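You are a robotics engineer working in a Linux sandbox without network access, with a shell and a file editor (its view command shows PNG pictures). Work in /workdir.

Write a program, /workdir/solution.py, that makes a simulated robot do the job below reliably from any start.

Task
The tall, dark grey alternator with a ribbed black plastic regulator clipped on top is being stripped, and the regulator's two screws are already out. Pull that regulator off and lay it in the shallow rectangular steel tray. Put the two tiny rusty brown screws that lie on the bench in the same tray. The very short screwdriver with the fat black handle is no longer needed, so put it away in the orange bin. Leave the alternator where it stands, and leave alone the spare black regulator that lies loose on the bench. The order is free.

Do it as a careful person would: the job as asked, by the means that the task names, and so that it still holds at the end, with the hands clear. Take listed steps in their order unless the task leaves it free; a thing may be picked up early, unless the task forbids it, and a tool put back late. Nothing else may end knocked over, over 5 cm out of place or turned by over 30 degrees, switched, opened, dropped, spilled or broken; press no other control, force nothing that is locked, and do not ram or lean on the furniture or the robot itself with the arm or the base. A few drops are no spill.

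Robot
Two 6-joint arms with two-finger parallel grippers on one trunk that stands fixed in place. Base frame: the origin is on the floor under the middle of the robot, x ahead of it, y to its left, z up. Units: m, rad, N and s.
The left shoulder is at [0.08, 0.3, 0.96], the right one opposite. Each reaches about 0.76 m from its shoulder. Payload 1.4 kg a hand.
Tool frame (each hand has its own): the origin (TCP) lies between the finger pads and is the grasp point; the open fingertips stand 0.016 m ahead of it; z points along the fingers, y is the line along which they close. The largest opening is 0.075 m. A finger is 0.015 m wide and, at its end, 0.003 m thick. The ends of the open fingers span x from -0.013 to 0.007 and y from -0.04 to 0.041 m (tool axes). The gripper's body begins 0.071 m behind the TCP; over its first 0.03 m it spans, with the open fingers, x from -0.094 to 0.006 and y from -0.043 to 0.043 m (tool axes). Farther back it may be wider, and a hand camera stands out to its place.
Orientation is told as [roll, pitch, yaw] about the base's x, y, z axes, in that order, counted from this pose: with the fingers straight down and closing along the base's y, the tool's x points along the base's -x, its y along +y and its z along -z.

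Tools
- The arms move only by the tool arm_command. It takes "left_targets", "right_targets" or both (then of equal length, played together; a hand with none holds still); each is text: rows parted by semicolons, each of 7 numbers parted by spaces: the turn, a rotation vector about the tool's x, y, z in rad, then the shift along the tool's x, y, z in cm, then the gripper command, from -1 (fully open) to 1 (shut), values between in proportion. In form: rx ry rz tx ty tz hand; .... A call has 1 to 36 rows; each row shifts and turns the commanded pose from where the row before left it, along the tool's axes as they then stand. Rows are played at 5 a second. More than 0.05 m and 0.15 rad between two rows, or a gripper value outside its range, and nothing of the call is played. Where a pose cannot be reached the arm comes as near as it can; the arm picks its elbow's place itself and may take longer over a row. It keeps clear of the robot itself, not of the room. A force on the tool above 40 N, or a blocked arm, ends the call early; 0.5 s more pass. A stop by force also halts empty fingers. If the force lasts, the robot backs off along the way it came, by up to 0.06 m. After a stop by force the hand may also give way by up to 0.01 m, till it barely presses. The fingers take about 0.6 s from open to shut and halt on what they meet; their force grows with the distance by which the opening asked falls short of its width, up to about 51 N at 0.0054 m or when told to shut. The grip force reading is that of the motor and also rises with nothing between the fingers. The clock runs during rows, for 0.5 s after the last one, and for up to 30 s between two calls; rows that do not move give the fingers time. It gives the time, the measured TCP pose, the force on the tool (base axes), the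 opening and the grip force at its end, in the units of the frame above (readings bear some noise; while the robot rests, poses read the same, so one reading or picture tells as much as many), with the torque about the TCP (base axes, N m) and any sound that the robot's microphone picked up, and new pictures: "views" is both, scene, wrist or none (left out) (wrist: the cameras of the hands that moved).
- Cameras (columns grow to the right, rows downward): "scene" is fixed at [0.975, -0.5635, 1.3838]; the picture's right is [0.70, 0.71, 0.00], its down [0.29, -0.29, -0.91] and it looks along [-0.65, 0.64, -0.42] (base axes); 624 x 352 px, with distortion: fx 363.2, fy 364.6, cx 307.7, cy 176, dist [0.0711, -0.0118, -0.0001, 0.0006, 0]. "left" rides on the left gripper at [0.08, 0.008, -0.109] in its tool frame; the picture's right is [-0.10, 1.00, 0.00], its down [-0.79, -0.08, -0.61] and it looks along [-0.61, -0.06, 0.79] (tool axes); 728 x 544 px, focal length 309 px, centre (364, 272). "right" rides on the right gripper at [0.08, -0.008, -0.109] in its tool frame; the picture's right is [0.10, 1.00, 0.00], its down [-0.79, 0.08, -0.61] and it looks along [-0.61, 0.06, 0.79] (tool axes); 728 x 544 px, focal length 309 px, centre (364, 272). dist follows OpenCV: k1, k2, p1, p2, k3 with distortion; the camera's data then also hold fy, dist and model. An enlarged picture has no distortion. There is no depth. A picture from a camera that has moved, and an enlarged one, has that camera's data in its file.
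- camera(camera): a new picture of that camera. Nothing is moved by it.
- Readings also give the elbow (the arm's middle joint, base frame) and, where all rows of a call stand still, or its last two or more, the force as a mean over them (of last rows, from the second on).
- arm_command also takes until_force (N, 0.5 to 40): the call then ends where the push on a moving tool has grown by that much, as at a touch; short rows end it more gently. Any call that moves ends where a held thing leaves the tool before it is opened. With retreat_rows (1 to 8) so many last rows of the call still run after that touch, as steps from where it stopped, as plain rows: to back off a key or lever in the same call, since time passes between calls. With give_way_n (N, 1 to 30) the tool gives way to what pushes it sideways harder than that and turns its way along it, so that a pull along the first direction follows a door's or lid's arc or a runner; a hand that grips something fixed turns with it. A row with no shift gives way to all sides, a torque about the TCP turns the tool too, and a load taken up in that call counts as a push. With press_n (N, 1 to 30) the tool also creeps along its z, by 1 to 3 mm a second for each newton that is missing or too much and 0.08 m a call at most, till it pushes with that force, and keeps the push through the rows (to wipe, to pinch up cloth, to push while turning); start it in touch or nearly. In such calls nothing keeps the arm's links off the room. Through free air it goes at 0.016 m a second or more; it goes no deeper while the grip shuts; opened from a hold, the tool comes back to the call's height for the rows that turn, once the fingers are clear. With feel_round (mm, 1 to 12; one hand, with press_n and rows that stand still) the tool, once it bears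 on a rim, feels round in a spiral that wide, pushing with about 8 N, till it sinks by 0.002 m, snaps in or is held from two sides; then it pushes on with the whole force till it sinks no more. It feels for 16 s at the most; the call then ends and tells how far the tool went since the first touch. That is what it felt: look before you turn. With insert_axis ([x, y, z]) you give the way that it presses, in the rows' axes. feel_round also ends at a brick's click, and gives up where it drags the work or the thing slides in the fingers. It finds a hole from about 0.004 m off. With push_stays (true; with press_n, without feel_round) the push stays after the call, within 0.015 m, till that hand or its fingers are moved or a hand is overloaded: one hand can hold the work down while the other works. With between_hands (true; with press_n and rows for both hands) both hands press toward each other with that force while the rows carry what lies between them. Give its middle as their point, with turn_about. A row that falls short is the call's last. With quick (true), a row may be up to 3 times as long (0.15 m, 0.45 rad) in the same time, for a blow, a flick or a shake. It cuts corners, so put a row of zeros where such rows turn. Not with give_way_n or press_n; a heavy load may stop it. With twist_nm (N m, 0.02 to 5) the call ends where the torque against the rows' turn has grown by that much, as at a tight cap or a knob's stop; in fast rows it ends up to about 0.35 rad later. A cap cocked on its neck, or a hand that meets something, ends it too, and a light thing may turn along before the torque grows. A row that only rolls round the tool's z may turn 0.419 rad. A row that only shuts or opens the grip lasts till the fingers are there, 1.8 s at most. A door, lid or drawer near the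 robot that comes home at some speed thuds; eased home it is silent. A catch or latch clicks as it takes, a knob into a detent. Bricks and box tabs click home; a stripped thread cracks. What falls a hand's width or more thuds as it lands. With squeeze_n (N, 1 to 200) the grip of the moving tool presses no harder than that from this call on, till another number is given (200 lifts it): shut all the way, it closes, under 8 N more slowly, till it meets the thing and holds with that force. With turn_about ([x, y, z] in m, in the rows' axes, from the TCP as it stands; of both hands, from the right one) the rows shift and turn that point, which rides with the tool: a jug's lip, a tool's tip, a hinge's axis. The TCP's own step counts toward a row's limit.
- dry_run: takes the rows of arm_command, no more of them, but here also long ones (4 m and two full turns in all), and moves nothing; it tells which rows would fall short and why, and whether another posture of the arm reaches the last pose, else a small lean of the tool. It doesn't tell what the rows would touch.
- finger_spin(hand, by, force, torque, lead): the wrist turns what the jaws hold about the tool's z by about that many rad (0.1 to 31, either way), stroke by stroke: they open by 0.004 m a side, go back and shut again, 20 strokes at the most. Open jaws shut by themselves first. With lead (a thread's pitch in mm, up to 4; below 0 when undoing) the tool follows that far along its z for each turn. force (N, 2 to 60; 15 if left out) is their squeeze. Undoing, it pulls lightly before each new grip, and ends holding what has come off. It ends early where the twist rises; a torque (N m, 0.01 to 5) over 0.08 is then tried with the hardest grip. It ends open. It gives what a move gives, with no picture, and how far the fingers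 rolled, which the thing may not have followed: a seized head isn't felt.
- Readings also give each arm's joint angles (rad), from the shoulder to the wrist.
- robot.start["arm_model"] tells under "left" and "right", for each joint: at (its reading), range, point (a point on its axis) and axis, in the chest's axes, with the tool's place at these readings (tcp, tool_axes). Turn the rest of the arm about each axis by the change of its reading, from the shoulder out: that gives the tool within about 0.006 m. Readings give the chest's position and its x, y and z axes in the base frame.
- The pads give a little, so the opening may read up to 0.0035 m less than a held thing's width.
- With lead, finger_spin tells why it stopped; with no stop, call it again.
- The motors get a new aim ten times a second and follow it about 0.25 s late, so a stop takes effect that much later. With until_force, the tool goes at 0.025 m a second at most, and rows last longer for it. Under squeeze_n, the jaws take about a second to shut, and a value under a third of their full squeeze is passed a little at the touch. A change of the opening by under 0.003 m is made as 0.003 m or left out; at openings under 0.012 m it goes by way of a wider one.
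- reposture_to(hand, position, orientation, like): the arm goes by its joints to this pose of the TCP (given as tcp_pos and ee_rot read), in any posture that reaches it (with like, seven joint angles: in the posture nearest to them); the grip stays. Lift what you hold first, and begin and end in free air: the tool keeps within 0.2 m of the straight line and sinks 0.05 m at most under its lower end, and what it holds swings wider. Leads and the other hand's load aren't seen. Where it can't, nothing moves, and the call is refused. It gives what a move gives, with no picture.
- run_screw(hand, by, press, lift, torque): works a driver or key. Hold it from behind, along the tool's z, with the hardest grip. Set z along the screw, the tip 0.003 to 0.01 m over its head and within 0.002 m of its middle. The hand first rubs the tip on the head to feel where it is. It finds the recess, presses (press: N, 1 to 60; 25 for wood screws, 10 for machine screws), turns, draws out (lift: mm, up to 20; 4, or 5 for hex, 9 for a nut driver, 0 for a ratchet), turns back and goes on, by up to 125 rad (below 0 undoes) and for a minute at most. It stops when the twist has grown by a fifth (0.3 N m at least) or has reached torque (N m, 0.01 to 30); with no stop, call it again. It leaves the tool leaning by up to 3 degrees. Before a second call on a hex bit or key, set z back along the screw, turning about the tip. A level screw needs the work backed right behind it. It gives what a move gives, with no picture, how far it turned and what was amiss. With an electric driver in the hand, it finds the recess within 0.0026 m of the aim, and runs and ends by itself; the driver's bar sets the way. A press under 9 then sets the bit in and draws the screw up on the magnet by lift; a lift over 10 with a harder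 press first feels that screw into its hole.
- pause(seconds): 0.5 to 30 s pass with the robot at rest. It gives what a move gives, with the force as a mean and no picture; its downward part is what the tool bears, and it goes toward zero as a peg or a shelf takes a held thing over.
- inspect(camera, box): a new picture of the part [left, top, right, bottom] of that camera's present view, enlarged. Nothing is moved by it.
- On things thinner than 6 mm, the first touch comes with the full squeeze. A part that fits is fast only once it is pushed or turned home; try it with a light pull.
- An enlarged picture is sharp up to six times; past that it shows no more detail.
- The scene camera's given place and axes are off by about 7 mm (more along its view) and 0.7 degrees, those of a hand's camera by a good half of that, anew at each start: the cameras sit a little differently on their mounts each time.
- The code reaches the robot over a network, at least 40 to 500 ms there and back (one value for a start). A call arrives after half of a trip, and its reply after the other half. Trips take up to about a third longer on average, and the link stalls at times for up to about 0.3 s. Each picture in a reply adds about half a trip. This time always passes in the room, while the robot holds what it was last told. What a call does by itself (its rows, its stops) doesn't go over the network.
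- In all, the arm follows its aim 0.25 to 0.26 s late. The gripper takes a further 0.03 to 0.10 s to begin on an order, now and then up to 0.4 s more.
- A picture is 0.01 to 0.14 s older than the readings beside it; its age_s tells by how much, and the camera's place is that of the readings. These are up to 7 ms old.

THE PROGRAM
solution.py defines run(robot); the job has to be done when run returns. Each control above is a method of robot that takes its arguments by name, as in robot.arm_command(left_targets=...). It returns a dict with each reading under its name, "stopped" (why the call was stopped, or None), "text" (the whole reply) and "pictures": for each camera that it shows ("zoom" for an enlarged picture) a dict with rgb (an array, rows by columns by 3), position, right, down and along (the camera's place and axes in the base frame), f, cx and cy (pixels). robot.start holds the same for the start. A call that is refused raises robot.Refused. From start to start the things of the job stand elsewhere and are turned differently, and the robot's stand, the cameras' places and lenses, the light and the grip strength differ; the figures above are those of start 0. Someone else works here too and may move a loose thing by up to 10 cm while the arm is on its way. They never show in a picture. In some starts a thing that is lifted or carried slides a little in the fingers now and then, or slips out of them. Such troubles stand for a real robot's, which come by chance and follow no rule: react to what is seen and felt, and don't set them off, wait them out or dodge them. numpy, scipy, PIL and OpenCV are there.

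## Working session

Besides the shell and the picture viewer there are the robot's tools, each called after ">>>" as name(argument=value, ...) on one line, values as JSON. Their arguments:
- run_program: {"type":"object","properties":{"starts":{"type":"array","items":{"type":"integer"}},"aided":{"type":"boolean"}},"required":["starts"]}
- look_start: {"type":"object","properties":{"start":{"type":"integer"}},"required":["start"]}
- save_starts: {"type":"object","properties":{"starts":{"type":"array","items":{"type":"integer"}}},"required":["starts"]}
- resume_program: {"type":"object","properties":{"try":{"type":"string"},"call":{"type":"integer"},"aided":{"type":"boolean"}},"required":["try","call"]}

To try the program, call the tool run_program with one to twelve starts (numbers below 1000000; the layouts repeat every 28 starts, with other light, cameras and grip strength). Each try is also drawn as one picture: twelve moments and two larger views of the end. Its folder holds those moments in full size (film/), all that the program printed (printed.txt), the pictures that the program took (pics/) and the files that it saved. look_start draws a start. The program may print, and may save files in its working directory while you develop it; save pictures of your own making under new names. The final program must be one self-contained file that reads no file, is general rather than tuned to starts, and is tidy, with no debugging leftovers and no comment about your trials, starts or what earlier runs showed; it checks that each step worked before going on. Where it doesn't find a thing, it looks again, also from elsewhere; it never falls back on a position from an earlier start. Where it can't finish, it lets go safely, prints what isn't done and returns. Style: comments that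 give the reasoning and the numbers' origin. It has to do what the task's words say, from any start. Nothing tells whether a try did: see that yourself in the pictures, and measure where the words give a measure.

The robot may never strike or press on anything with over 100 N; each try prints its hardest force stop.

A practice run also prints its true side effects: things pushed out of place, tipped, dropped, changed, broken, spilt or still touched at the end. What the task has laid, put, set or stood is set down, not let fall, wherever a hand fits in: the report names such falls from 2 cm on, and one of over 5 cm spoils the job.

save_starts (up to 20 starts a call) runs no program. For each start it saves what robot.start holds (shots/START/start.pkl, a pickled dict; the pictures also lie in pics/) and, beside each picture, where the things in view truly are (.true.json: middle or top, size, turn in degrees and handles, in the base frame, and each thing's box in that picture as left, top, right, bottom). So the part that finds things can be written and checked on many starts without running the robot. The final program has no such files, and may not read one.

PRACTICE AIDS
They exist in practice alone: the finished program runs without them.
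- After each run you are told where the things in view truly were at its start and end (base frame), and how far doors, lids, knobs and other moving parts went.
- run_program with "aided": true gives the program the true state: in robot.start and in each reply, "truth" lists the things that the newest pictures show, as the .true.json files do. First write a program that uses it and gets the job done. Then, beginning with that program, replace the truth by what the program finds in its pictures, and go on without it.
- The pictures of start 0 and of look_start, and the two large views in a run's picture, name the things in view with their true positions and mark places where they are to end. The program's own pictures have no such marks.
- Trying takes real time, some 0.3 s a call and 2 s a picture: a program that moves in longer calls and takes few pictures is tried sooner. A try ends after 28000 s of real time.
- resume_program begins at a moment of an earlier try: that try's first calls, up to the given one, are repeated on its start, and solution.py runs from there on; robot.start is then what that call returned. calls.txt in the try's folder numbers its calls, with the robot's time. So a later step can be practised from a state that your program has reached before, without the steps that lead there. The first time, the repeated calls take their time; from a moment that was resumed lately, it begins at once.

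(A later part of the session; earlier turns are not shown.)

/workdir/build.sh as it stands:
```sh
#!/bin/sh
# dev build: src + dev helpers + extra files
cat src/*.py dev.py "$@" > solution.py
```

```bash
cd /workdir && cat src/h_room.py; grep -n STATE runs/065_start135/log.txt | head -20; grep -n STATE runs/065_start128/log.txt | head -20
```

```text
# ---------------------------------------------------------------- keeping clear

CLEAR = 0.012  # what the hand keeps from things: friction takes it up to 7 mm off its path
DROOP = 0.010  # and so much more than that below it
LEVERS = np.array([1, 1, 1, 0.06, 0.1, 0.1])  # a turn counts by how far it swings the hand's body


def gap_to(across, above):
    """Distance to an upright prism, from that to its footprint and the height over its top."""
    inside = np.minimum(np.maximum(across, above), 0)
    return np.hypot(np.maximum(across, 0), np.maximum(above, 0)) + inside


def worth(room):
    """The first 5 mm of room count threefold, as friction alone may use them up."""
    return room - 2 * max(0, 0.005 - room) if room > MM else -np.inf


def sweep_of(move):
    """The length of a move between two stances."""
    return np.linalg.norm(move * LEVERS, axis=-1)


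def outside_box(points, pose, size):
    """How far points lie outside a rectangle on the bench; below 0 inside it."""
    return gap_to(*np.moveaxis(np.abs(in_frame(points, pose)[..., :2]) - np.divide(size, 2), -1, 0))


class Room:
    """The bench and the things on it that the hands have to keep clear of."""

    def __init__(self, bench_spots, views):
        self.bench = float(np.median(bench_spots[:, 2]))
        self.front = float(np.percentile(bench_spots[:, 0], 2))  # its edge, but for stray spots
        self.first_views = self.views = views  # of the first and of the latest look round
        self.first_poses, self.poses = {}, {}  # where each thing was first and last seen
        self.snags = []  # the stances that did not work
        self.posts = {}  # the upright cylinders that each takes up: x, y, radius, bottom, top

    def boxes(self):
        return [box for box in (TRAY, BIN) if box in self.poses]

    def inland(self, point):
        """How far a point is from the bench's edge; below 0 beyond it."""
        return point[0] - self.front

    def beside_boxes(self, point):
        """How far a point is from the nearest container; below 0 inside one."""
        return min((outside_box(point[:3], self.poses[box], box.size) for box in self.boxes()),
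                   default=1)

    def holds(self, box, part):
        """A thing that leans on the rim is not in; a tenth of its model may seem to, by error."""
        body = placed(part.body, self.poses[part])
        return np.percentile(outside_box(body, self.poses[box], box.size), 90) < 0

    def note(self, thing, pose):
        """What lies in a container goes with it."""
        if isinstance(thing, Container) and thing in self.poses:
            for part in [p for p in self.posts if isinstance(p, Part) and self.holds(thing, p)]:
                self.note(part, moved_along(self.poses[part], self.poses[thing], pose))
        if thing is SEATED:
            self.note(ALTERNATOR, pose)
        self.clear_away(thing)
        for form in forms_of(thing):
            self.poses.pop(form, None)
        self.poses[thing], self.posts[thing] = pose, []
        for x, y, radius, bottom, top in thing.posts:
            x, y, z = placed([(x, y, 0)], pose)[0]
            rise = max(0, z - self.bench - thing.height)
            self.posts[thing].append((x, y, radius, bottom, top + rise))

    def clear_away(self, part):
        for form in forms_of(part):
            self.posts.pop(form, None)

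    def other_posts(self, but):
        return [(thing, post) for thing, posts in self.posts.items() if thing not in but
                for post in posts]

    def taken(self, point, but):
        """Does another thing stand on the bench here? A wall is 2 mm thick."""
        return -5 * MM < self.beside_boxes(point) < 2 * MM or any(
            distance(point[:2], (x, y)) < radius + 2 * MM and bottom == 0
            for _, (x, y, radius, bottom, _) in self.other_posts(but))

    def hidden(self, eye, point, depth):
        """Does the line of sight go so deep through the alternator, well below its top?"""
        x, y, z = (np.linspace(point[:3], eye, 50) - self.bench * UP).T
        return any((gap_to(np.hypot(x - px, y - py) - radius,
                           np.maximum(z - min(top, 0.11), bottom - z)) < -depth).any()
                   for px, py, radius, bottom, top in self.posts.get(ALTERNATOR, ()))

    def against_alternator(self, view, points):
        """Which of these points a view shows in line with the alternator."""
        if view.backdrop is None:
            view.backdrop = np.zeros_like(view.clear)
            for x, y, radius, *heights in self.posts.get(ALTERNATOR, ()):
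                rings = [arc(x, y, self.bench + height, radius, 0, 360) for height in heights]
                view.backdrop += view.covered(np.concatenate(rings), 1)
        return sample(view.backdrop, view.pixels(points)) > 0.5

    def walled_off(self, eye, points):
        """Which of these points a container's wall hides from this eye."""
        hidden = np.zeros(points.shape[:-1], bool)
        for box in self.boxes():
            ends = in_frame(points, self.poses[box])
            sight = in_frame(eye, self.poses[box]) - ends
            for i, side in itertools.product((0, 1), (-1, 1)):
                share = (side * box.size[i] / 2 - ends[..., i]) / (sight[..., i] + 1e-9)
                at = ends + share[..., None] * sight
                hidden |= (0 < share) & (share < 1) & (at[..., 2] < MM) & (
                    np.abs(at[..., 1 - i]) < box.size[1 - i] / 2 + MM)
        return hidden

    def obscured(self, eye, point):
        """0 if this eye has a free view of a point and what is round it; about 1 if it has none."""
        patch = point[:3] + grid((-0.012, 0.012), (-0.012, 0.012), (0,))
        return self.hidden(eye, point, -0.006) + 0.6 * self.walled_off(eye, patch).mean()

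    def newly_black(self, views, chart):
        """Places that were empty in the first pictures and are black in these, plainest first."""
        heights = np.arange(0.014, 0.08, 0.012)
        change = np.array([cv2.GaussianBlur(
            chart.lightest(self.first_views, self, height) - chart.lightest(views, self, height),
            (0, 0), 0.008 / chart.step) for height in heights])
        return [np.r_[chart.xy[i, j], self.bench + heights[change[:, i, j].argmax()]]
                for i, j in chart.peaks(change.max(0), 8, 0.02)]

    def gap(self, points, but=(), brush=0):
        """The least gap from the things to these points, which may brush the parts by so much."""
        height = points[:, 2] - self.bench
        gaps = [gap_to(np.hypot(points[:, 0] - x, points[:, 1] - y) - radius,
                       np.maximum(height - top, bottom - height)) + brush * isinstance(thing, Part)
                for thing, (x, y, radius, bottom, top) in self.other_posts(but)
                if np.hypot(points[0, 0] - x, points[0, 1] - y) < 0.22 + radius]
        wall = 1.5 * MM  # half its thickness
        gaps += [gap_to(np.abs(outside_box(points, self.poses[box], box.size) + wall) - wall,
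                        height - box.height) for box in self.boxes()]
        return min((gap.min() for gap in gaps), default=1)

    def clearance(self, stance, shape, *leeway):
        """The least gap from the things to a hand in this stance; shape: points from its tips."""
        points = stance[:3] + shape @ tool_axes(stance).T
        # Only the fingers go to the bench. The camera may dip below it, short of the drawer's pull.
        x, _, z = points[shape[:, 2] < -0.08].T
        return min(self.gap(points, *leeway), gap_to(self.front - 0.022 - x, z - self.bench).min())

    def choose(self, hands, options, shape, way_in, *leeway):
        """Of (cost, stance) options, one in the hands' reach with room all along the way in, or
        None, and its merit. A cost counts like so much less room."""
        best, top = None, -np.inf
        for snag in self.snags:  # what did not work is not tried the same way again
            options = [(cost + 0.008 * (sweep_of(stance - snag) < 0.015), stance)
                       for cost, stance in options]
        for cost, stance in sorted(options, key=lambda option: option[0]):
            if CLEAR - cost <= top:
                break
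            merit, ends = CLEAR - cost, np.atleast_2d(way_in(stance))
            for point in (stance, *np.linspace(stance, ends, 5)[1:].reshape(-1, 6)):
                if merit > top:
                    merit = min(merit, worth(self.clearance(point, shape, *leeway)) - cost)
            if merit > top and all(hand.reaches(end) for hand in hands for end in (*ends, stance)):
                best, top = stance, merit
        log('  stance', hands[0].side, None if best is None else (np.r_[best[:3] * 1e3, best[3:] / DEG], 'room %.1f' % (self.clearance(best, shape, *leeway) * 1e3)))
        return best, top

    def bare_bench(self, chart):
        """Where the chart shows bare bench: pale, grey and without lines, such as a lead's or the
        front edge's. Dirt has no direction and does not count."""
        lines = cv2.GaussianBlur(chart.edges(self.views, self.bench), (0, 0), 3 * MM / chart.step)
        pale = chart.paleness(self.views, self.bench) > 0.65
        return pale & (np.linalg.norm(lines, axis=2) < 0.27)

    def clutter(self):
        """A chart of the distance to whatever else lies about, if it is larger than a screw."""
        chart = Chart((self.front + 0.01, WHOLE_BENCH[0][1]), WHOLE_BENCH[1], 2 * MM)
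        pale = (chart.paleness(self.first_views, self.bench + 0.005) > 0.85).astype(np.float32)
        free = cv2.GaussianBlur(pale, (0, 0), 0.006 / chart.step) > 0.62
        return chart, cv2.distanceTransform(free.astype(np.uint8), cv2.DIST_L2, 3) * chart.step

    def headroom(self, stance, shape):
        """The least gap to the clutter, which is taken to be as high as the meter's probes."""
        points, (chart, across) = stance[:3] + shape @ tool_axes(stance).T, self.clutter
        across = np.maximum(chart.at(across, points), chart.xy[0, 0, 0] - points[:, 0])
        return gap_to(across, points[:, 2] - self.bench - 0.017).min()


class Route:
    """A clear way for a hand from where it is to a goal."""

    def __init__(self, room, hand, goal, shape):
        self.room, self.hand, self.shape = room, hand, shape
        self.ends, self.passage = np.array([hand.stance, goal]), 0.01
        self.end_gaps = np.array([self.gaps(end) for end in self.ends])

    def gaps(self, stance):
        """To the things that are known, and to the clutter."""
        return [gap(raised(stance, -DROOP), self.shape)
                for gap in (self.room.clearance, self.room.headroom)]

    def usable(self, stance):
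        """From a tight end the way has to lead out into the open, after a passage."""
        away = np.linalg.norm((self.ends - stance)[:, :3], axis=1, keepdims=True)
        needed = (self.end_gaps + 0.4 * np.maximum(0, away - self.passage)).min(0, initial=CLEAR)
        return (stance[2] > self.ends[:, 2].min() - MM and all(self.gaps(stance) > needed - 3 * MM)
                and self.hand.motor_pose(stance) is not None)

    def inland(self, stance):
        return self.room.inland(stance[:3] + tool_axes(stance) @ self.hand.load.middle)

    def risk(self, stance):
        """A thing that slips bounces about as far as it falls. So a load is carried low, and that
        far from the bench's edge, up to the middle of the containers."""
        if self.hand.load is None:
            return 0
        height = stance[2] - self.room.bench
        return height + 2 * max(0, min(0.03 + height, 0.11) - self.inland(stance))

    def search(self):
        """A* on a lattice of 1 cm along the direct way; a load keeps over the bench if it can."""
        start, goal = self.ends
        origin, last = (0, 0, 0, 0), (1 + int(sweep_of(goal - start) / 0.01), 0, 0, 0)
        across = unit(np.cross(UP, goal[:3] - start[:3] + 1e-6))
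        steps = np.array([(goal - start) / last[0], posed(0.01 * across), posed(0.01 * UP),
                          posed((0, 0, 0), 15 * DEG)])
        queue, parents = [(0, 0, origin, None)], {}
        while last not in parents:
            if not queue and self.passage < 0.08:
                self.passage *= 2
                return self.search()
            if not queue or len(parents) > 30000:
                raise Trouble(f"the {self.hand.side} hand finds no clear way")
            _, cost, node, parent = heapq.heappop(queue)
            if node in parents:
                continue
            parents[node], stance = parent, start + node @ steps
            if node != origin and not self.usable(stance):
                continue
            cost += 1
            if self.hand.load is not None:
                rise = stance[2] - self.ends[:, 2].max()
                cost += max(0, 2.5 * (rise - 0.01), 0.03 - 3 * self.inland(stance)) / 0.01
            for new in node + np.r_[np.eye(4, dtype=int), -np.eye(4, dtype=int)]:
                if -3 <= new[0] <= last[0] + 3 and abs(new[3]) <= 4:
                    estimate = 3 * np.abs(new - last).sum()  # tripled, for speed
                    heapq.heappush(queue, (cost + estimate, cost, tuple(new), node))
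        nodes = [last]
        while nodes[0] != origin:
            nodes.insert(0, parents[nodes[0]])
        log('  route', len(parents))
        return start + nodes @ steps

    def relax(self, way):
        """Lets the way give to the risk like a rubber band, bent no tighter than some 2 cm."""
        moves = np.r_[np.eye(6)[:4], -np.eye(6)[:4]] * 4 * MM / LEVERS
        for _, i in itertools.product(range(25), range(1, len(way) - 1)):
            def strain(stance):
                return self.risk(stance) + 60 * (sweep_of(way[[i - 1, i + 1]] - stance) ** 2).sum()

            better = [stance for stance in way[i] + moves if strain(stance) < strain(way[i])]
            way[i] = next(filter(self.usable, sorted(better, key=strain)), way[i])

    def may_cut(self, way):
        line = np.linspace(way[0], way[-1], 2 + int(sweep_of(way[-1] - way[0]) / 0.006))
        more = np.mean(list(map(self.risk, line))) - np.mean(list(map(self.risk, way)))
        return len(way) == 2 or more < 0.015 and all(map(self.usable, line[1:-1]))

    def corners(self):
        """The stances between which the hand goes straight."""
        way, corners = self.search(), []
        if self.hand.load is not None:
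            self.relax(way)
        while len(way) > 1:
            way = way[next(i for i in range(len(way) - 1, 0, -1) if self.may_cut(way[:i + 1])):]
            corners.append(way[0])
        return corners
10:STATE 18 advance screw
45:STATE 38 picked screw right
62:STATE 51 advance screw
79:STATE 58 advance screw
113:STATE 76 picked screw right
134:STATE 94 advance screw
151:STATE 101 advance screwdriver
188:STATE 122 picked screwdriver left
206:STATE 135 advance screwdriver
245:STATE 157 picked screwdriver right
255:STATE 162 advance screwdriver
398:STATE 237 advance screwdriver
546:STATE 312 advance screw
565:STATE 319 advance screw
582:STATE 325 advance regulator
611:STATE 340 picked regulator right
634:STATE 360 advance regulator
651:STATE 366 advance screw
668:STATE 372 advance screw
685:STATE 378 advance screwdriver
10:STATE 18 advance screw
39:STATE 33 picked screw right
60:STATE 50 advance screw
77:STATE 57 advance screw
145:STATE 89 picked screw right
163:STATE 103 advance screw
180:STATE 110 advance screwdriver
217:STATE 132 picked screwdriver left
225:STATE 135 advance screwdriver
255:STATE 151 picked screwdriver left
283:STATE 175 advance screwdriver
320:STATE 195 picked screwdriver right
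342:STATE 213 advance screwdriver
360:STATE 220 advance screw
377:STATE 226 advance screw
394:STATE 232 advance regulator
428:STATE 249 advance regulator
582:STATE 325 advance regulator
738:STATE 400 advance screw
757:STATE 407 advance screw
```

```bash
cd /workdir && printf '065_start135 162 SCREWDRIVER\n065_start128 249 REGULATOR\n' > res.txt && ./build.sh exp_state.py && cat src/c_hand.py
```

```text
# ---------------------------------------------------------------- hands

# What the motors cannot read, measured with the hand cameras: at each joint the arm sags by so
# many rad per metre of the hand's lever, and trails the motor by a little play.
SAG = np.array([0, 0.029, 0.004, 0.047, 0.013, 0.021])
PLAY = np.array([0.14, 0.04, 0.02, 0, 0.09, 0.04]) * DEG
WIDEST = 0.075
TIP = np.array([0.002, 0, 0.016])  # the fingertips' middle in tool axes
CAMERA = np.array([0.08, 0, -0.109]) - TIP
# The edges of an open finger that its camera sees, in mm along the tool's axes.
FINGER_EDGES = [
    [(7, 38.2, 14.7), (7, 39.3, 14.7), (7, 41.4, 5), (7, 43.4, -8), (7, 47.5, -20),
     (7, 54.1, -35), (7, 60.2, -50)],
    [(-3, 37.5, 16), (-8, 36.9, 8), (-12.9, 36.5, 0), (-20.4, 36.3, -12), (-28.4, 36.4, -25)]]


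def gripper_blocks(opening):
    """In tool axes: the fingers, which thicken ever faster, and the body behind them, as the task
    and the pictures give them."""
    half = opening / 2 / MM
    sections = [(back, 7, half, half + thick, z)
                for back, thick, z in ((-3, 3, 16), (-33, 11, -20), (-63, 27, -56))]
    fingers = [wedge(*pair) * [1, side, 1]
               for pair in itertools.pairwise(sections) for side in (1, -1)]
    wide = max(43, half + 29)
    body = wedge((-80, 7, -wide, wide, -56), (-94, 7, -wide, wide, -71))
    case = wedge((-94, 7, -wide, wide, -71), (-94, 7, -wide, wide, -105))
    return [part * MM for part in (*fingers, body, case)]


def gripper_points(opening):
    """The whole hand from its fingertips, with the wrist and the camera on its stalk."""
    blocks = gripper_blocks(opening) + [
        wedge((-80, 15, -45, 45, -105), (-60, 30, -45, 45, -200)) * MM,
        wedge((7, 92, -22, 22, -98), (7, 102, -22, 22, -135)) * MM]
    return np.concatenate([filled(part, 0.007 if part[:, 2].max() > -0.05 else 0.015)
                           for part in blocks]) - TIP


class Reading:
    """One arm's readings at one moment."""

    def __init__(self, reply, side, chain, before=None):
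        self.position = np.array(reply[side + "_tcp_pos"], float)
        self.axes = Rotation.from_euler("xyz", reply[side + "_ee_rot"]).as_matrix() @ FINGERS_DOWN
        self.opening = reply[side + "_opening"]
        self.force = np.array(reply[side + "_ft_force"], float)  # log(
        # The pose reads steadier than the joints do, so the angles are refined from it.
        told = np.array(reply[side + "_joint angles"], float)[chain.joints]
        refined = chain.inverse(self.position, self.axes, told)
        self.angles = told if refined is None else refined
        self.slack = np.zeros(6) if before is None else np.clip(
            before.slack - (self.angles - before.angles), -PLAY, PLAY)


class Hand:
    """An arm with its gripper and camera. Poses are true ones, as far as it is calibrated."""

    def __init__(self, robot, side):
        self.robot, self.side = robot, side
        self.chain = Kinematics(robot.start["arm_model"][side], robot.start["chest position"])
        self.errors = np.zeros(12)  # joint zeros, the arm's foot, the camera's turn on its mount
        self.mount_shift = np.zeros(3)
        self.balance = np.ones(3)  # takes the camera's colour cast out
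        self.reading = Reading(robot.start, side, self.chain)
        self.aim = self.reading.position, self.reading.axes
        self.grip = 1 - 2 * min(self.reading.opening / WIDEST, 1)
        self.home = self.load = None

    def call(self, control, **arguments):
        try:
            return getattr(self.robot, control)(**arguments)
        except self.robot.Refused as refusal:
            raise Trouble(f"{control} was refused: {refusal}") from refusal

    def bend(self, angles):
        """How far each joint truly stands from its reading, but for the play."""
        tcp, _, pivots, spins = self.chain.forward(angles)
        weight_at = (tcp + 2 * pivots[4]) / 3
        return self.errors[:6] + SAG * (np.cross(weight_at - pivots, -UP) * spins).sum(1)

    def true_pose(self, reading):
        read = self.chain.forward(reading.angles)
        true = self.chain.forward(reading.angles + self.bend(reading.angles) + reading.slack)
        return (reading.position + true[0] - read[0] + self.errors[6:9],
                true[1] @ read[1].T @ reading.axes)

    @property
    def stance(self):
        position, axes = self.true_pose(self.reading)
        heading, tilt, nod = Rotation.from_matrix(axes @ FINGERS_DOWN).as_euler("ZXY")
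        return posed(position + axes @ TIP, heading, -nod, tilt)

    def camera_pose(self, picture, reading):
        """The mount's turn is taken about the fingertips, since the camera sees where they are."""
        position, axes = self.true_pose(reading)
        given_axes, given_place = self.given_mount(picture, reading)
        twist = turn(self.errors[9:])
        place = TIP + twist @ (given_place + self.mount_shift - TIP)
        return axes @ twist @ given_axes, position + axes @ place

    @staticmethod
    def given_mount(picture, reading):
        axes = nearest_rotation([picture["right"], picture["down"], picture["along"]])
        return reading.axes.T @ axes, reading.axes.T @ (picture["position"] - reading.position)

    def view(self, picture, reading):
        view = View(picture, *self.camera_pose(picture, reading), self.balance)
        position, axes = self.true_pose(reading)
        for corners in gripper_blocks(reading.opening):
            view.clear *= 1 - view.covered(position + corners @ axes.T, 1)
        return view

    def find_fingers(self, shots):
        """Shift the camera on its mount till the open fingers' model lies on their edges, which
        are the only ones to stay put from picture to picture."""
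        lines = [np.array(line) * MM * [1, side, 1] for line in FINGER_EDGES for side in (1, -1)]
        fingers = Outline(lines, 1.5 * MM)
        views = [View(picture, *self.given_mount(picture, reading)) for picture, reading in shots]
        span = np.arange(-12, 12.1, 1.5) * MM  # three times the stated error of the mount
        trials = grid(span, span, span, [0], [0], [0])
        best = trials[fingers.match(views[:3], trials, 2).argmax()]
        best, rating = climb(lambda p: fingers.match(views, p, 1), best, posed([0.8 * MM] * 3))
        self.mount_shift = -best[:3]
        return rating

    def motor_pose(self, stance):
        """The pose as the motors would read it with the hand truly in this stance, if in reach."""
        axes = tool_axes(stance)
        angles = self.chain.inverse(stance[:3] - axes @ TIP - self.errors[6:9], axes,
                                    self.reading.angles, self.errors[:6])
        return None if angles is None else self.chain.forward(angles - self.bend(angles))[:2]

    def reaches(self, stance):
        """With room to spare, as the arm gives up a little before it is fully stretched."""
        outward = unit(backed_off(stance, 0.2)[:3] - self.chain.shoulder)
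        return self.motor_pose(stance + posed(0.015 * outward)) is not None

    def send(self, position, axes, speed, rest=0, **options):
        """Play straight rows from the commanded pose to this one; returns the reply. A row lasts
        0.2 s and turns by two thirds of what is allowed; a call has 36 rows at most."""
        (start, now), rows = self.aim, []
        spin = turn_vector(now.T @ axes)
        count = int(np.ceil(max(distance(position, start) / (0.2 * speed),
                                np.linalg.norm(spin) / 0.1, 1)))
        count = min(count, 36 - rest)
        for _ in range(count):
            rows.append([*spin / count, *100 * now.T @ (position - start) / count, self.grip])
            now = now @ turn(spin / count)
        rows += [[0] * 6 + [self.grip]] * rest
        text = "; ".join(" ".join(f"{value:.5f}" for value in row) for row in rows)
        options = {self.side + "_targets": text, "views": "none", **options}
        reply = self.call("arm_command", **options)
        self.reading = Reading(reply, self.side, self.chain, self.reading)
        log("STOPPED", reply["stopped"], reply["clock"]) if reply["stopped"] else None
        log("TEXT", [l for l in reply["text"].split("\n") if "reach" in l or "commanded" in l]) if "reach" in reply["text"] or "commanded" in reply["text"] else None
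        # Rows go on from the commanded pose, so it is tracked as the reply tells it.
        if "on the row's line" in reply["text"]:
            along = unit(position - start)
            position = start + (self.reading.position - start) @ along * along
        elif reply["stopped"] or "out of reach" in reply["text"]:
            position, axes = self.reading.position, self.reading.axes
        self.aim = position, axes
        return reply

    def move(self, stance, speed=0.12, **options):
        target = self.motor_pose(stance)
        if target is None:
            raise Trouble(f"the {self.side} arm does not reach {np.round(stance[:3], 3)}")
        return self.send(*target, speed, **options)

    def creep(self, stance, tolerance=MM):
        """Friction leaves the arm up to 5 mm off: command it further by what is missing. The arm
        is as stiff as 1 N a mm, so with the command 9 mm ahead at most, it meets things gently.
        Upward it takes more, as the stretched arm hangs up to 20 mm below its command."""
        still = 0
        for _ in range(7 + int(distance(stance[:3], self.stance[:3]) / 0.005)):
            before = self.stance[:3]
            miss = stance[:3] - before
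            log('   creep', miss * 1e3, (self.aim[0] - self.reading.position) * 1e3, self.reading.force)
            if np.abs(miss).max() < tolerance or still == 2:
                break
            stride = miss * min(0.9, 0.007 / np.linalg.norm(miss))
            lead = self.aim[0] + stride - self.reading.position
            lead = np.clip(lead, -0.009, (0.009, 0.009, 0.02))
            self.send(self.reading.position + lead, self.aim[1], 0.025)
            still = still + 1 if distance(before, self.stance[:3]) < 0.3 * MM else 0
        return stance[:3] - self.stance[:3]

    def set_opening(self, opening, sink=0, **options):
        self.grip = 1 - 2 * opening / WIDEST
        self.send(self.aim[0] - sink * UP, self.aim[1], 0.03, rest=3, **options)

    def look(self):
        picture = self.call("camera", camera=self.side)["pictures"][self.side]
        return self.view(picture, self.reading)

    def zoom(self, view, point, radius):
        """An enlarged picture of what lies round a point that the last view shows."""
        middle = view.pixels(np.asarray(point, float))
        size = np.array(view.grey.shape[::-1])
        half = np.clip(view.focal * radius / distance(point, view.place), 50, 250) * size / size[1]
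        middle = np.clip(middle, half, size - half)
        box = [int(edge) for edge in np.r_[middle - half, middle + half]]
        picture = self.call("inspect", camera=self.side, box=box)["pictures"]["zoom"]
        return self.view(picture, self.reading)
```

>>> resume_program(try="065_start135", call=162)

```text
start 135: the program ran to its end; ended at 404 s after 56 calls; force stops 0; side effects: none; picture: runs/067_start135/film.png
truly, at the start (base frame, m): worn regulator middle [0.598, 0.036, 1.022], turned -78.0 degrees; steel parts tray top [0.61, -0.125, 0.883], turned 0.0 degrees; steel parts tray middle [0.61, -0.125, 0.891], turned 0.0 degrees; regulator screw middle [0.506, -0.095, 0.886], turned 151.0 degrees; stubby screwdriver middle [0.645, 0.237, 0.896], turned -90.0 degrees; orange parts bin middle [0.59, -0.25, 0.915], turned 0.0 degrees; red test lead middle [0.501, 0.185, 0.831]; black test lead middle [0.501, 0.154, 0.806]; red test probe middle [0.534, 0.151, 0.885], turned -22.0 degrees; red tool tin middle [0.571, 0.413, 0.892], turned -19.0 degrees; cross-peen hammer middle [0.56, -0.535, 0.894], turned -102.0 degrees; red tin lid middle [0.591, 0.469, 0.892], turned to 180.0 degrees (shut 0.0, open 180.0); multimeter dial middle [0.653, 0.312, 0.915], turned to 0.0 degrees (shut -100.0, open 100.0); digital multimeter middle [0.662, 0.313, 0.901], turned -86.0 degrees; black test probe middle [0.569, 0.089, 0.885], turned -26.0 degrees; small bench drawer middle [0.644, -0.225, 0.753], slid to 0.0 (shut 0.0, open 0.32)
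truly, at the end (base frame, m): worn regulator middle [0.598, 0.036, 1.022], turned -78.0 degrees; steel parts tray top [0.61, -0.125, 0.883], turned 0.0 degrees; regulator screw middle [0.575, -0.108, 0.89], turned 160.0 degrees; steel parts tray middle [0.61, -0.125, 0.891], turned 0.0 degrees; regulator screw middle [0.567, -0.142, 0.89], turned 122.0 degrees; stubby screwdriver middle [0.582, -0.267, 0.897], turned 169.0 degrees; orange parts bin middle [0.59, -0.25, 0.915], turned 0.0 degrees; red test probe middle [0.534, 0.151, 0.885], turned -22.0 degrees; red tool tin middle [0.571, 0.413, 0.892], turned -19.0 degrees; red test lead middle [0.501, 0.185, 0.831]; cross-peen hammer middle [0.56, -0.535, 0.894], turned -102.0 degrees; multimeter dial middle [0.653, 0.312, 0.915], turned to 0.0 degrees (shut -100.0, open 100.0); black test lead middle [0.501, 0.154, 0.806]; red tin lid middle [0.591, 0.469, 0.892], turned to 180.0 degrees (shut 0.0, open 180.0); black test probe middle [0.569, 0.089, 0.885], turned -26.0 degrees; digital multimeter middle [0.662, 0.313, 0.901], turned -86.0 degrees
truly, parts that move: red tin lid turns from 0 (shut) to 180 (open) degrees: 180 at the start, 180 to 180 on the way, 180 at the end; multimeter dial turns from -100 (shut) to 100 (open) degrees: 0 at the start, 0 to 0 on the way, 0 at the end; small bench drawer slides from 0 (shut) to 320 (open) mm: 0 at the start, 0 to 0 on the way, 0 at the end; wrench direction switch slides from -3 (shut) to 3 (open) mm: -3 at the start, -3 to -3 on the way, -3 at the end
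['065_start135', '162', 'SCREWDRIVER']
None
```

>>> resume_program(try="065_start128", call=249)

```text
start 128: the program ran to its end; ended at 512 s after 36 calls; force stops 0; side effects: none; picture: runs/068_start128/film.png
truly, at the start (base frame, m): worn regulator middle [0.548, 0.036, 1.022], turned -78.0 degrees; steel parts tray top [0.56, -0.125, 0.883], turned 0.0 degrees; regulator screw middle [0.452, -0.145, 0.886], turned -19.0 degrees; steel parts tray middle [0.56, -0.125, 0.891], turned 0.0 degrees; stubby screwdriver middle [0.595, 0.237, 0.896], turned -90.0 degrees; orange parts bin middle [0.54, -0.25, 0.915], turned 0.0 degrees; red test lead middle [0.451, 0.185, 0.831]; red tool tin middle [0.521, 0.413, 0.892], turned -19.0 degrees; black test lead middle [0.451, 0.154, 0.806]; cross bit middle [0.513, 0.424, 0.89], turned -105.0 degrees; red test probe middle [0.484, 0.151, 0.885], turned -22.0 degrees; multimeter dial middle [0.603, 0.312, 0.915], turned to 0.0 degrees (shut -100.0, open 100.0); digital multimeter middle [0.612, 0.313, 0.901], turned -86.0 degrees; red tin lid middle [0.541, 0.469, 0.892], turned to 180.0 degrees (shut 0.0, open 180.0); black test probe middle [0.519, 0.089, 0.885], turned -26.0 degrees; cross-peen hammer middle [0.51, -0.535, 0.894], turned -102.0 degrees
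truly, at the end (base frame, m): worn regulator middle [0.572, -0.124, 0.898], turned -89.0 degrees; steel parts tray top [0.56, -0.125, 0.883], turned 0.0 degrees; regulator screw middle [0.512, -0.105, 0.89], turned -26.0 degrees; steel parts tray middle [0.56, -0.125, 0.891], turned 0.0 degrees; regulator screw middle [0.511, -0.142, 0.89], turned -33.0 degrees; stubby screwdriver middle [0.539, -0.248, 0.899], turned -89.0 degrees; orange parts bin middle [0.54, -0.25, 0.915], turned 0.0 degrees; cross bit middle [0.513, 0.424, 0.89], turned -105.0 degrees; red test probe middle [0.484, 0.151, 0.885], turned -22.0 degrees; red tool tin middle [0.521, 0.413, 0.892], turned -19.0 degrees; cross-peen hammer middle [0.51, -0.535, 0.894], turned -102.0 degrees; red test lead middle [0.451, 0.185, 0.831]; multimeter dial middle [0.603, 0.312, 0.915], turned to 0.0 degrees (shut -100.0, open 100.0); red tin lid middle [0.541, 0.469, 0.892], turned to 180.0 degrees (shut 0.0, open 180.0); digital multimeter middle [0.612, 0.313, 0.901], turned -86.0 degrees; black test lead middle [0.451, 0.154, 0.806]
truly, parts that move: multimeter dial turns from -100 (shut) to 100 (open) degrees: 0 at the start, 0 to 0 on the way, 0 at the end; red tin lid turns from 0 (shut) to 180 (open) degrees: 180 at the start, 180 to 180 on the way, 180 at the end; small bench drawer slides from 0 (shut) to 320 (open) mm: 0 at the start, 0 to 0 on the way, 0 at the end; wrench direction switch slides from -3 (shut) to 3 (open) mm: -3 at the start, -3 to -3 on the way, -3 at the end; wrench trigger slides from 0 (shut) to 7 (open) mm: -0 at the start, -0 to -0 on the way, -0 at the end
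['065_start128', '249', 'REGULATOR']
None
```

```bash
cd /workdir && mkdir -p old/src_ctx12a && cp src/*.py old/src_ctx12a/ && ./build.sh
```

```text
(no output)
```

>>> run_program(starts=[140,141,142,143,144,145])

```text
start 140: the program ran to its end; ended at 442 s after 274 calls; force stops 0; side effects: none; picture: runs/069_start140/film.png
truly, at the start (base frame, m): worn regulator middle [0.548, 0.036, 1.022], turned -78.0 degrees; steel parts tray top [0.56, -0.125, 0.883], turned 0.0 degrees; regulator screw middle [0.463, -0.066, 0.886], turned -129.0 degrees; steel parts tray middle [0.56, -0.125, 0.891], turned 0.0 degrees; regulator screw middle [0.452, -0.028, 0.886], turned 103.0 degrees; stubby screwdriver middle [0.595, 0.237, 0.896], turned -90.0 degrees; orange parts bin middle [0.54, -0.25, 0.915], turned 0.0 degrees; red test lead middle [0.451, 0.185, 0.831]; red tool tin middle [0.521, 0.413, 0.892], turned -19.0 degrees; cross bit middle [0.513, 0.424, 0.89], turned -105.0 degrees; red test probe middle [0.484, 0.151, 0.885], turned -22.0 degrees; black test lead middle [0.451, 0.154, 0.806]; multimeter dial middle [0.603, 0.312, 0.915], turned to 0.0 degrees (shut -100.0, open 100.0); digital multimeter middle [0.612, 0.313, 0.901], turned -86.0 degrees; red tin lid middle [0.541, 0.469, 0.892], turned to 180.0 degrees (shut 0.0, open 180.0); black test probe middle [0.519, 0.089, 0.885], turned -26.0 degrees
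truly, at the end (base frame, m): worn regulator middle [0.58, -0.124, 0.898], turned -89.0 degrees; steel parts tray top [0.56, -0.125, 0.883], turned 0.0 degrees; regulator screw middle [0.512, -0.107, 0.89], turned -129.0 degrees; steel parts tray middle [0.56, -0.125, 0.891], turned 0.0 degrees; regulator screw middle [0.514, -0.144, 0.888], turned 88.0 degrees; stubby screwdriver middle [0.54, -0.249, 0.899], turned -90.0 degrees; orange parts bin middle [0.54, -0.25, 0.915], turned 0.0 degrees; cross-peen hammer middle [0.51, -0.535, 0.894], turned -102.0 degrees; cross bit middle [0.513, 0.424, 0.89], turned -105.0 degrees; red tool tin middle [0.521, 0.413, 0.892], turned -19.0 degrees; red test probe middle [0.484, 0.151, 0.885], turned -22.0 degrees; red test lead middle [0.451, 0.185, 0.831]; multimeter dial middle [0.603, 0.312, 0.915], turned to 0.0 degrees (shut -100.0, open 100.0); red tin lid middle [0.541, 0.469, 0.892], turned to 180.0 degrees (shut 0.0, open 180.0); digital multimeter middle [0.612, 0.313, 0.901], turned -86.0 degrees; black test lead middle [0.451, 0.154, 0.806]
truly, parts that move: multimeter dial turns from -100 (shut) to 100 (open) degrees: 0 at the start, 0 to 0 on the way, 0 at the end; red tin lid turns from 0 (shut) to 180 (open) degrees: 180 at the start, 180 to 180 on the way, 180 at the end; wrench socket turns from 0 (shut) to 360 (open) degrees: 0 at the start, 0 to 0 on the way, 0 at the end; wrench trigger slides from 0 (shut) to 7 (open) mm: -0 at the start, -0 to -0 on the way, -0 at the end; small bench drawer slides from 0 (shut) to 320 (open) mm: 0 at the start, 0 to 0 on the way, 0 at the end; wrench direction switch slides from -3 (shut) to 3 (open) mm: -3 at the start, -3 to -3 on the way, -3 at the end; yellow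 hold button slides from 0 (shut) to 2 (open) mm: -0 at the start, -0 to -0 on the way, -0 at the end; battery release button slides from 0 (shut) to 2 (open) mm: -0 at the start, -0 to -0 on the way, -0 at the end

start 141: the program ran to its end; ended at 620 s after 286 calls; force stops 1, the hardest at 40 N; side effects: none; picture: runs/069_start141/film.png
truly, at the start (base frame, m): worn regulator middle [0.548, 0.036, 1.022], turned -78.0 degrees; steel parts tray middle [0.56, -0.125, 0.891], turned 0.0 degrees; regulator screw middle [0.454, -0.074, 0.886], turned -30.0 degrees; stubby screwdriver middle [0.595, 0.237, 0.896], turned -90.0 degrees; orange parts bin middle [0.54, -0.25, 0.915], turned 0.0 degrees; red test lead middle [0.451, 0.185, 0.831]; red tool tin middle [0.521, 0.413, 0.892], turned -19.0 degrees; black test lead middle [0.451, 0.154, 0.806]; red test probe middle [0.484, 0.151, 0.885], turned -22.0 degrees; multimeter dial middle [0.603, 0.312, 0.915], turned to 0.0 degrees (shut -100.0, open 100.0); digital multimeter middle [0.612, 0.313, 0.901], turned -86.0 degrees; red tin lid middle [0.541, 0.469, 0.892], turned to 180.0 degrees (shut 0.0, open 180.0); black test probe middle [0.519, 0.089, 0.885], turned -26.0 degrees; cross-peen hammer middle [0.51, -0.535, 0.894], turned -102.0 degrees; spare regulator middle [0.637, 0.166, 0.894], turned -138.0 degrees; short brown hose middle [0.641, 0.487, 0.886]
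truly, at the end (base frame, m): worn regulator middle [0.572, -0.124, 0.898], turned -91.0 degrees; steel parts tray top [0.56, -0.126, 0.883], turned 0.0 degrees; regulator screw middle [0.523, -0.142, 0.89], turned -38.0 degrees; steel parts tray middle [0.56, -0.126, 0.891], turned 0.0 degrees; regulator screw middle [0.512, -0.109, 0.89], turned -58.0 degrees; stubby screwdriver middle [0.541, -0.249, 0.899], turned -90.0 degrees; orange parts bin middle [0.54, -0.25, 0.915], turned 0.0 degrees; cross-peen hammer middle [0.51, -0.535, 0.894], turned -102.0 degrees; red tool tin middle [0.521, 0.413, 0.892], turned -19.0 degrees; red test lead middle [0.451, 0.185, 0.831]; multimeter dial middle [0.603, 0.312, 0.915], turned to 0.0 degrees (shut -100.0, open 100.0); red tin lid middle [0.541, 0.469, 0.892], turned to 180.0 degrees (shut 0.0, open 180.0); digital multimeter middle [0.612, 0.313, 0.901], turned -86.0 degrees; black test lead middle [0.451, 0.154, 0.806]; black test probe middle [0.519, 0.089, 0.885], turned -26.0 degrees; wrench socket middle [0.687, 0.263, 1.07], turned to 0.0 degrees (shut 0.0, open 360.0)
truly, parts that move: multimeter dial turns from -100 (shut) to 100 (open) degrees: 0 at the start, 0 to 0 on the way, 0 at the end; red tin lid turns from 0 (shut) to 180 (open) degrees: 180 at the start, 180 to 180 on the way, 180 at the end; small bench drawer slides from 0 (shut) to 320 (open) mm: 0 at the start, 0 to 0 on the way, 0 at the end; wrench socket turns from 0 (shut) to 360 (open) degrees: 0 at the start, 0 to 0 on the way, 0 at the end; yellow hold button slides from 0 (shut) to 2 (open) mm: -0 at the start, -0 to -0 on the way, -0 at the end; wrench trigger slides from 0 (shut) to 7 (open) mm: -0 at the start, -0 to -0 on the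 way, -0 at the end; wrench direction switch slides from -3 (shut) to 3 (open) mm: -3 at the start, -3 to -3 on the way, -3 at the end; battery release button slides from 0 (shut) to 2 (open) mm: -0 at the start, -0 to -0 on the way, -0 at the end

start 142: the program ran to its end; ended at 771 s after 430 calls; force stops 0; side effects: none; picture: runs/069_start142/film.png
truly, at the start (base frame, m): worn regulator middle [0.498, 0.036, 1.022], turned -78.0 degrees; steel parts tray top [0.51, -0.125, 0.883], turned 0.0 degrees; steel parts tray middle [0.51, -0.125, 0.891], turned 0.0 degrees; regulator screw middle [0.42, -0.05, 0.886], turned -90.0 degrees; stubby screwdriver middle [0.545, 0.237, 0.896], turned -90.0 degrees; orange parts bin middle [0.49, -0.25, 0.915], turned 0.0 degrees; red test lead middle [0.401, 0.185, 0.831]; black test lead middle [0.401, 0.154, 0.806]; red tool tin middle [0.471, 0.413, 0.892], turned -19.0 degrees; red test probe middle [0.434, 0.151, 0.885], turned -22.0 degrees; cross-peen hammer middle [0.46, -0.535, 0.894], turned -102.0 degrees; multimeter dial middle [0.553, 0.312, 0.915], turned to 0.0 degrees (shut -100.0, open 100.0); red tin lid middle [0.491, 0.469, 0.892], turned to 180.0 degrees (shut 0.0, open 180.0); digital multimeter middle [0.562, 0.313, 0.901], turned -86.0 degrees; black test probe middle [0.469, 0.089, 0.885], turned -26.0 degrees; yellow hold button middle [0.578, 0.334, 0.912], slid to -0.0 (shut 0.0, open 0.002)
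truly, at the end (base frame, m): worn regulator middle [0.525, -0.131, 0.898], turned -89.0 degrees; steel parts tray top [0.512, -0.131, 0.883], turned 2.0 degrees; regulator screw middle [0.471, -0.118, 0.89], turned 180.0 degrees; steel parts tray middle [0.512, -0.131, 0.891], turned 2.0 degrees; regulator screw middle [0.477, -0.153, 0.888], turned -160.0 degrees; stubby screwdriver middle [0.492, -0.25, 0.899], turned -90.0 degrees; orange parts bin middle [0.49, -0.25, 0.915], turned 0.0 degrees; red tool tin middle [0.471, 0.413, 0.892], turned -19.0 degrees; red test probe middle [0.434, 0.151, 0.885], turned -22.0 degrees; multimeter dial middle [0.553, 0.312, 0.915], turned to 0.0 degrees (shut -100.0, open 100.0); cross-peen hammer middle [0.46, -0.535, 0.894], turned -102.0 degrees; red test lead middle [0.401, 0.185, 0.831]; digital multimeter middle [0.562, 0.313, 0.901], turned -86.0 degrees; yellow hold button middle [0.578, 0.334, 0.912], slid to -0.0 (shut 0.0, open 0.002); red tin lid middle [0.491, 0.469, 0.892], turned to 180.0 degrees (shut 0.0, open 180.0); wrench socket middle [0.637, 0.263, 1.07], turned to 0.0 degrees (shut 0.0, open 360.0)
truly, parts that move: multimeter dial turns from -100 (shut) to 100 (open) degrees: 0 at the start, 0 to 0 on the way, 0 at the end; red tin lid turns from 0 (shut) to 180 (open) degrees: 180 at the start, 180 to 180 on the way, 180 at the end; yellow hold button slides from 0 (shut) to 2 (open) mm: -0 at the start, -0 to -0 on the way, -0 at the end; wrench socket turns from 0 (shut) to 360 (open) degrees: 0 at the start, 0 to 0 on the way, 0 at the end; battery release button slides from 0 (shut) to 2 (open) mm: -0 at the start, -0 to -0 on the way, -0 at the end; wrench direction switch slides from -3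 (shut) to 3 (open) mm: -3 at the start, -3 to -3 on the way, -3 at the end; small bench drawer slides from 0 (shut) to 320 (open) mm: 0 at the start, 0 to 0 on the way, 0 at the end; wrench trigger slides from 0 (shut) to 7 (open) mm: -0 at the start, -0 to -0 on the way, -0 at the end

start 143: the program ran to its end; ended at 628 s after 307 calls; force stops 0; side effects: none; picture: runs/069_start143/film.png
truly, at the start (base frame, m): worn regulator middle [0.598, 0.086, 1.022], turned -78.0 degrees; regulator screw middle [0.505, -0.032, 0.886], turned -19.0 degrees; steel parts tray middle [0.61, -0.075, 0.891], turned 0.0 degrees; stubby screwdriver middle [0.645, 0.287, 0.896], turned -90.0 degrees; orange parts bin middle [0.59, -0.2, 0.915], turned 0.0 degrees; red test lead middle [0.501, 0.235, 0.831]; black test lead middle [0.501, 0.204, 0.806]; red test probe middle [0.534, 0.201, 0.885], turned -22.0 degrees; cross-peen hammer middle [0.56, -0.485, 0.894], turned -102.0 degrees; black test probe middle [0.569, 0.139, 0.885], turned -26.0 degrees; red tool tin middle [0.571, 0.463, 0.892], turned -19.0 degrees; cross bit middle [0.563, 0.474, 0.89], turned -105.0 degrees; flat bit middle [0.601, 0.457, 0.89], turned -117.0 degrees; multimeter dial middle [0.653, 0.362, 0.915], turned to 0.0 degrees (shut -100.0, open 100.0); digital multimeter middle [0.662, 0.363, 0.901], turned -86.0 degrees; red tin lid middle [0.591, 0.519, 0.892], turned to 180.0 degrees (shut 0.0, open 180.0)
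truly, at the end (base frame, m): worn regulator middle [0.622, -0.075, 0.898], turned -91.0 degrees; steel parts tray top [0.61, -0.075, 0.883], turned 0.0 degrees; regulator screw middle [0.561, -0.089, 0.888], turned -8.0 degrees; steel parts tray middle [0.61, -0.075, 0.891], turned 0.0 degrees; regulator screw middle [0.565, -0.053, 0.89], turned -111.0 degrees; stubby screwdriver middle [0.583, -0.224, 0.897], turned -1.0 degrees; orange parts bin middle [0.59, -0.2, 0.915], turned 0.0 degrees; red test probe middle [0.534, 0.201, 0.885], turned -22.0 degrees; red test lead middle [0.501, 0.235, 0.831]; cross-peen hammer middle [0.56, -0.485, 0.894], turned -102.0 degrees; black test lead middle [0.501, 0.204, 0.806]; black test probe middle [0.569, 0.139, 0.885], turned -26.0 degrees; red tool tin middle [0.571, 0.463, 0.892], turned -19.0 degrees; multimeter dial middle [0.653, 0.362, 0.915], turned to 0.0 degrees (shut -100.0, open 100.0); dirty alternator middle [0.625, 0.092, 0.956], turned -78.0 degrees; digital multimeter middle [0.662, 0.363, 0.901], turned -86.0 degrees
truly, parts that move: multimeter dial turns from -100 (shut) to 100 (open) degrees: 0 at the start, 0 to 0 on the way, 0 at the end; red tin lid turns from 0 (shut) to 180 (open) degrees: 180 at the start, 180 to 180 on the way, 180 at the end; small bench drawer slides from 0 (shut) to 320 (open) mm: 0 at the start, 0 to 0 on the way, 0 at the end; wrench socket turns from 0 (shut) to 360 (open) degrees: 0 at the start, 0 to 0 on the way, 0 at the end; wrench trigger slides from 0 (shut) to 7 (open) mm: -0 at the start, -0 to -0 on the way, -0 at the end; yellow hold button slides from 0 (shut) to 2 (open) mm: -0 at the start, -0 to -0 on the way, -0 at the end; battery release button slides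 from 0 (shut) to 2 (open) mm: -0 at the start, -0 to -0 on the way, -0 at the end; wrench direction switch slides from -3 (shut) to 3 (open) mm: -3 at the start, -3 to -3 on the way, -3 at the end

start 144: the program ran to its end; ended at 470 s after 244 calls; force stops 0; side effects: none; picture: runs/069_start144/film.png
truly, at the start (base frame, m): worn regulator middle [0.498, -0.014, 1.022], turned -78.0 degrees; steel parts tray top [0.51, -0.175, 0.883], turned 0.0 degrees; regulator screw middle [0.403, -0.118, 0.886], turned -170.0 degrees; steel parts tray middle [0.51, -0.175, 0.891], turned 0.0 degrees; stubby screwdriver middle [0.545, 0.187, 0.896], turned -90.0 degrees; orange parts bin middle [0.49, -0.3, 0.915], turned 0.0 degrees; red tool tin middle [0.471, 0.363, 0.892], turned -19.0 degrees; red test lead middle [0.401, 0.135, 0.831]; red tin lid middle [0.491, 0.419, 0.892], turned to 180.0 degrees (shut 0.0, open 180.0); black test lead middle [0.401, 0.104, 0.806]; red test probe middle [0.434, 0.101, 0.885], turned -22.0 degrees; cross-peen hammer middle [0.46, -0.585, 0.894], turned -102.0 degrees; multimeter dial middle [0.553, 0.262, 0.915], turned to 0.0 degrees (shut -100.0, open 100.0); digital multimeter middle [0.562, 0.263, 0.901], turned -86.0 degrees; small bench drawer middle [0.544, -0.275, 0.753], slid to 0.0 (shut 0.0, open 0.32); black test probe middle [0.469, 0.039, 0.885], turned -26.0 degrees
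truly, at the end (base frame, m): worn regulator middle [0.522, -0.172, 0.898], turned -90.0 degrees; steel parts tray top [0.51, -0.175, 0.883], turned 0.0 degrees; regulator screw middle [0.464, -0.191, 0.89], turned 156.0 degrees; steel parts tray middle [0.51, -0.175, 0.891], turned 0.0 degrees; regulator screw middle [0.46, -0.155, 0.89], turned -40.0 degrees; stubby screwdriver middle [0.482, -0.299, 0.899], turned -89.0 degrees; orange parts bin middle [0.49, -0.3, 0.915], turned 0.0 degrees; red tool tin middle [0.471, 0.363, 0.892], turned -19.0 degrees; red tin lid middle [0.491, 0.419, 0.892], turned to 180.0 degrees (shut 0.0, open 180.0); multimeter dial middle [0.553, 0.262, 0.915], turned to 0.0 degrees (shut -100.0, open 100.0); cross-peen hammer middle [0.46, -0.585, 0.894], turned -102.0 degrees; digital multimeter middle [0.562, 0.263, 0.901], turned -86.0 degrees; red test probe middle [0.434, 0.101, 0.885], turned -22.0 degrees; wrench socket middle [0.637, 0.213, 1.07], turned to 0.0 degrees (shut 0.0, open 360.0); red test lead middle [0.401, 0.135, 0.831]; red spray button middle [0.627, 0.434, 1.079], slid to -0.0 (shut 0.0, open 0.002)
truly, parts that move: red tin lid turns from 0 (shut) to 180 (open) degrees: 180 at the start, 180 to 180 on the way, 180 at the end; multimeter dial turns from -100 (shut) to 100 (open) degrees: 0 at the start, 0 to 0 on the way, 0 at the end; small bench drawer slides from 0 (shut) to 320 (open) mm: 0 at the start, 0 to 0 on the way, 0 at the end; wrench socket turns from 0 (shut) to 360 (open) degrees: 0 at the start, 0 to 0 on the way, 0 at the end; yellow hold button slides from 0 (shut) to 2 (open) mm: -0 at the start, -0 to -0 on the way, -0 at the end; wrench direction switch slides from -3 (shut) to 3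 (open) mm: -3 at the start, -3 to -3 on the way, -3 at the end; wrench trigger slides from 0 (shut) to 7 (open) mm: -0 at the start, -0 to -0 on the way, -0 at the end; red spray button slides from 0 (shut) to 2 (open) mm: -0 at the start, -0 to -0 on the way, -0 at the end

start 145: the program ran to its end; ended at 930 s after 445 calls; force stops 0; side effects: probe black was pushed out of place; picture: runs/069_start145/film.png
truly, at the start (base frame, m): worn regulator middle [0.548, 0.036, 1.022], turned -78.0 degrees; steel parts tray top [0.56, -0.125, 0.883], turned 0.0 degrees; regulator screw middle [0.457, -0.072, 0.886], turned 109.0 degrees; steel parts tray middle [0.56, -0.125, 0.891], turned 0.0 degrees; regulator screw middle [0.466, -0.154, 0.886], turned 127.0 degrees; stubby screwdriver middle [0.595, 0.237, 0.896], turned -90.0 degrees; orange parts bin middle [0.54, -0.25, 0.915], turned 0.0 degrees; red test lead middle [0.451, 0.185, 0.831]; red tool tin middle [0.521, 0.413, 0.892], turned -19.0 degrees; cross bit middle [0.513, 0.424, 0.89], turned -105.0 degrees; black test lead middle [0.451, 0.154, 0.806]; red test probe middle [0.484, 0.151, 0.885], turned -22.0 degrees; multimeter dial middle [0.603, 0.312, 0.915], turned to 0.0 degrees (shut -100.0, open 100.0); digital multimeter middle [0.612, 0.313, 0.901], turned -86.0 degrees; red tin lid middle [0.541, 0.469, 0.892], turned to 180.0 degrees (shut 0.0, open 180.0); black test probe middle [0.519, 0.089, 0.885], turned -26.0 degrees
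truly, at the end (base frame, m): worn regulator middle [0.574, -0.126, 0.898], turned -90.0 degrees; steel parts tray top [0.56, -0.126, 0.883], turned 0.0 degrees; regulator screw middle [0.512, -0.11, 0.89], turned 77.0 degrees; steel parts tray middle [0.56, -0.126, 0.891], turned 0.0 degrees; regulator screw middle [0.517, -0.142, 0.89], turned 121.0 degrees; stubby screwdriver middle [0.538, -0.248, 0.9], turned 95.0 degrees; orange parts bin middle [0.54, -0.25, 0.915], turned 0.0 degrees; red test probe middle [0.482, 0.161, 0.886], turned -44.0 degrees; cross-peen hammer middle [0.51, -0.535, 0.894], turned -102.0 degrees; cross bit middle [0.513, 0.424, 0.89], turned -105.0 degrees; red tool tin middle [0.521, 0.413, 0.892], turned -19.0 degrees; red test lead middle [0.448, 0.197, 0.829]; multimeter dial middle [0.603, 0.312, 0.915], turned to 0.0 degrees (shut -100.0, open 100.0); red tin lid middle [0.541, 0.469, 0.892], turned to 180.0 degrees (shut 0.0, open 180.0); digital multimeter middle [0.612, 0.313, 0.901], turned -86.0 degrees; black test probe middle [0.511, 0.094, 0.885], turned -70.0 degrees
truly, parts that move: multimeter dial turns from -100 (shut) to 100 (open) degrees: 0 at the start, 0 to 0 on the way, 0 at the end; red tin lid turns from 0 (shut) to 180 (open) degrees: 180 at the start, 180 to 180 on the way, 180 at the end; wrench socket turns from 0 (shut) to 360 (open) degrees: 0 at the start, 0 to 0 on the way, 0 at the end; wrench trigger slides from 0 (shut) to 7 (open) mm: -0 at the start, -0 to -0 on the way, -0 at the end; small bench drawer slides from 0 (shut) to 320 (open) mm: 0 at the start, 0 to 0 on the way, 0 at the end; wrench direction switch slides from -3 (shut) to 3 (open) mm: -3 at the start, -3 to -3 on the way,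 -3 at the end; yellow hold button slides from 0 (shut) to 2 (open) mm: -0 at the start, -0 to -0 on the way, -0 at the end; battery release button slides from 0 (shut) to 2 (open) mm: -0 at the start, -0 to -0 on the way, -0 at the end
solution.py:862: RuntimeWarning: invalid value encountered in arcsin
  askew = abs(np.arcsin(axis @ tool_axes(posed(pose, heading, 0, roll))[:, 1]))
```

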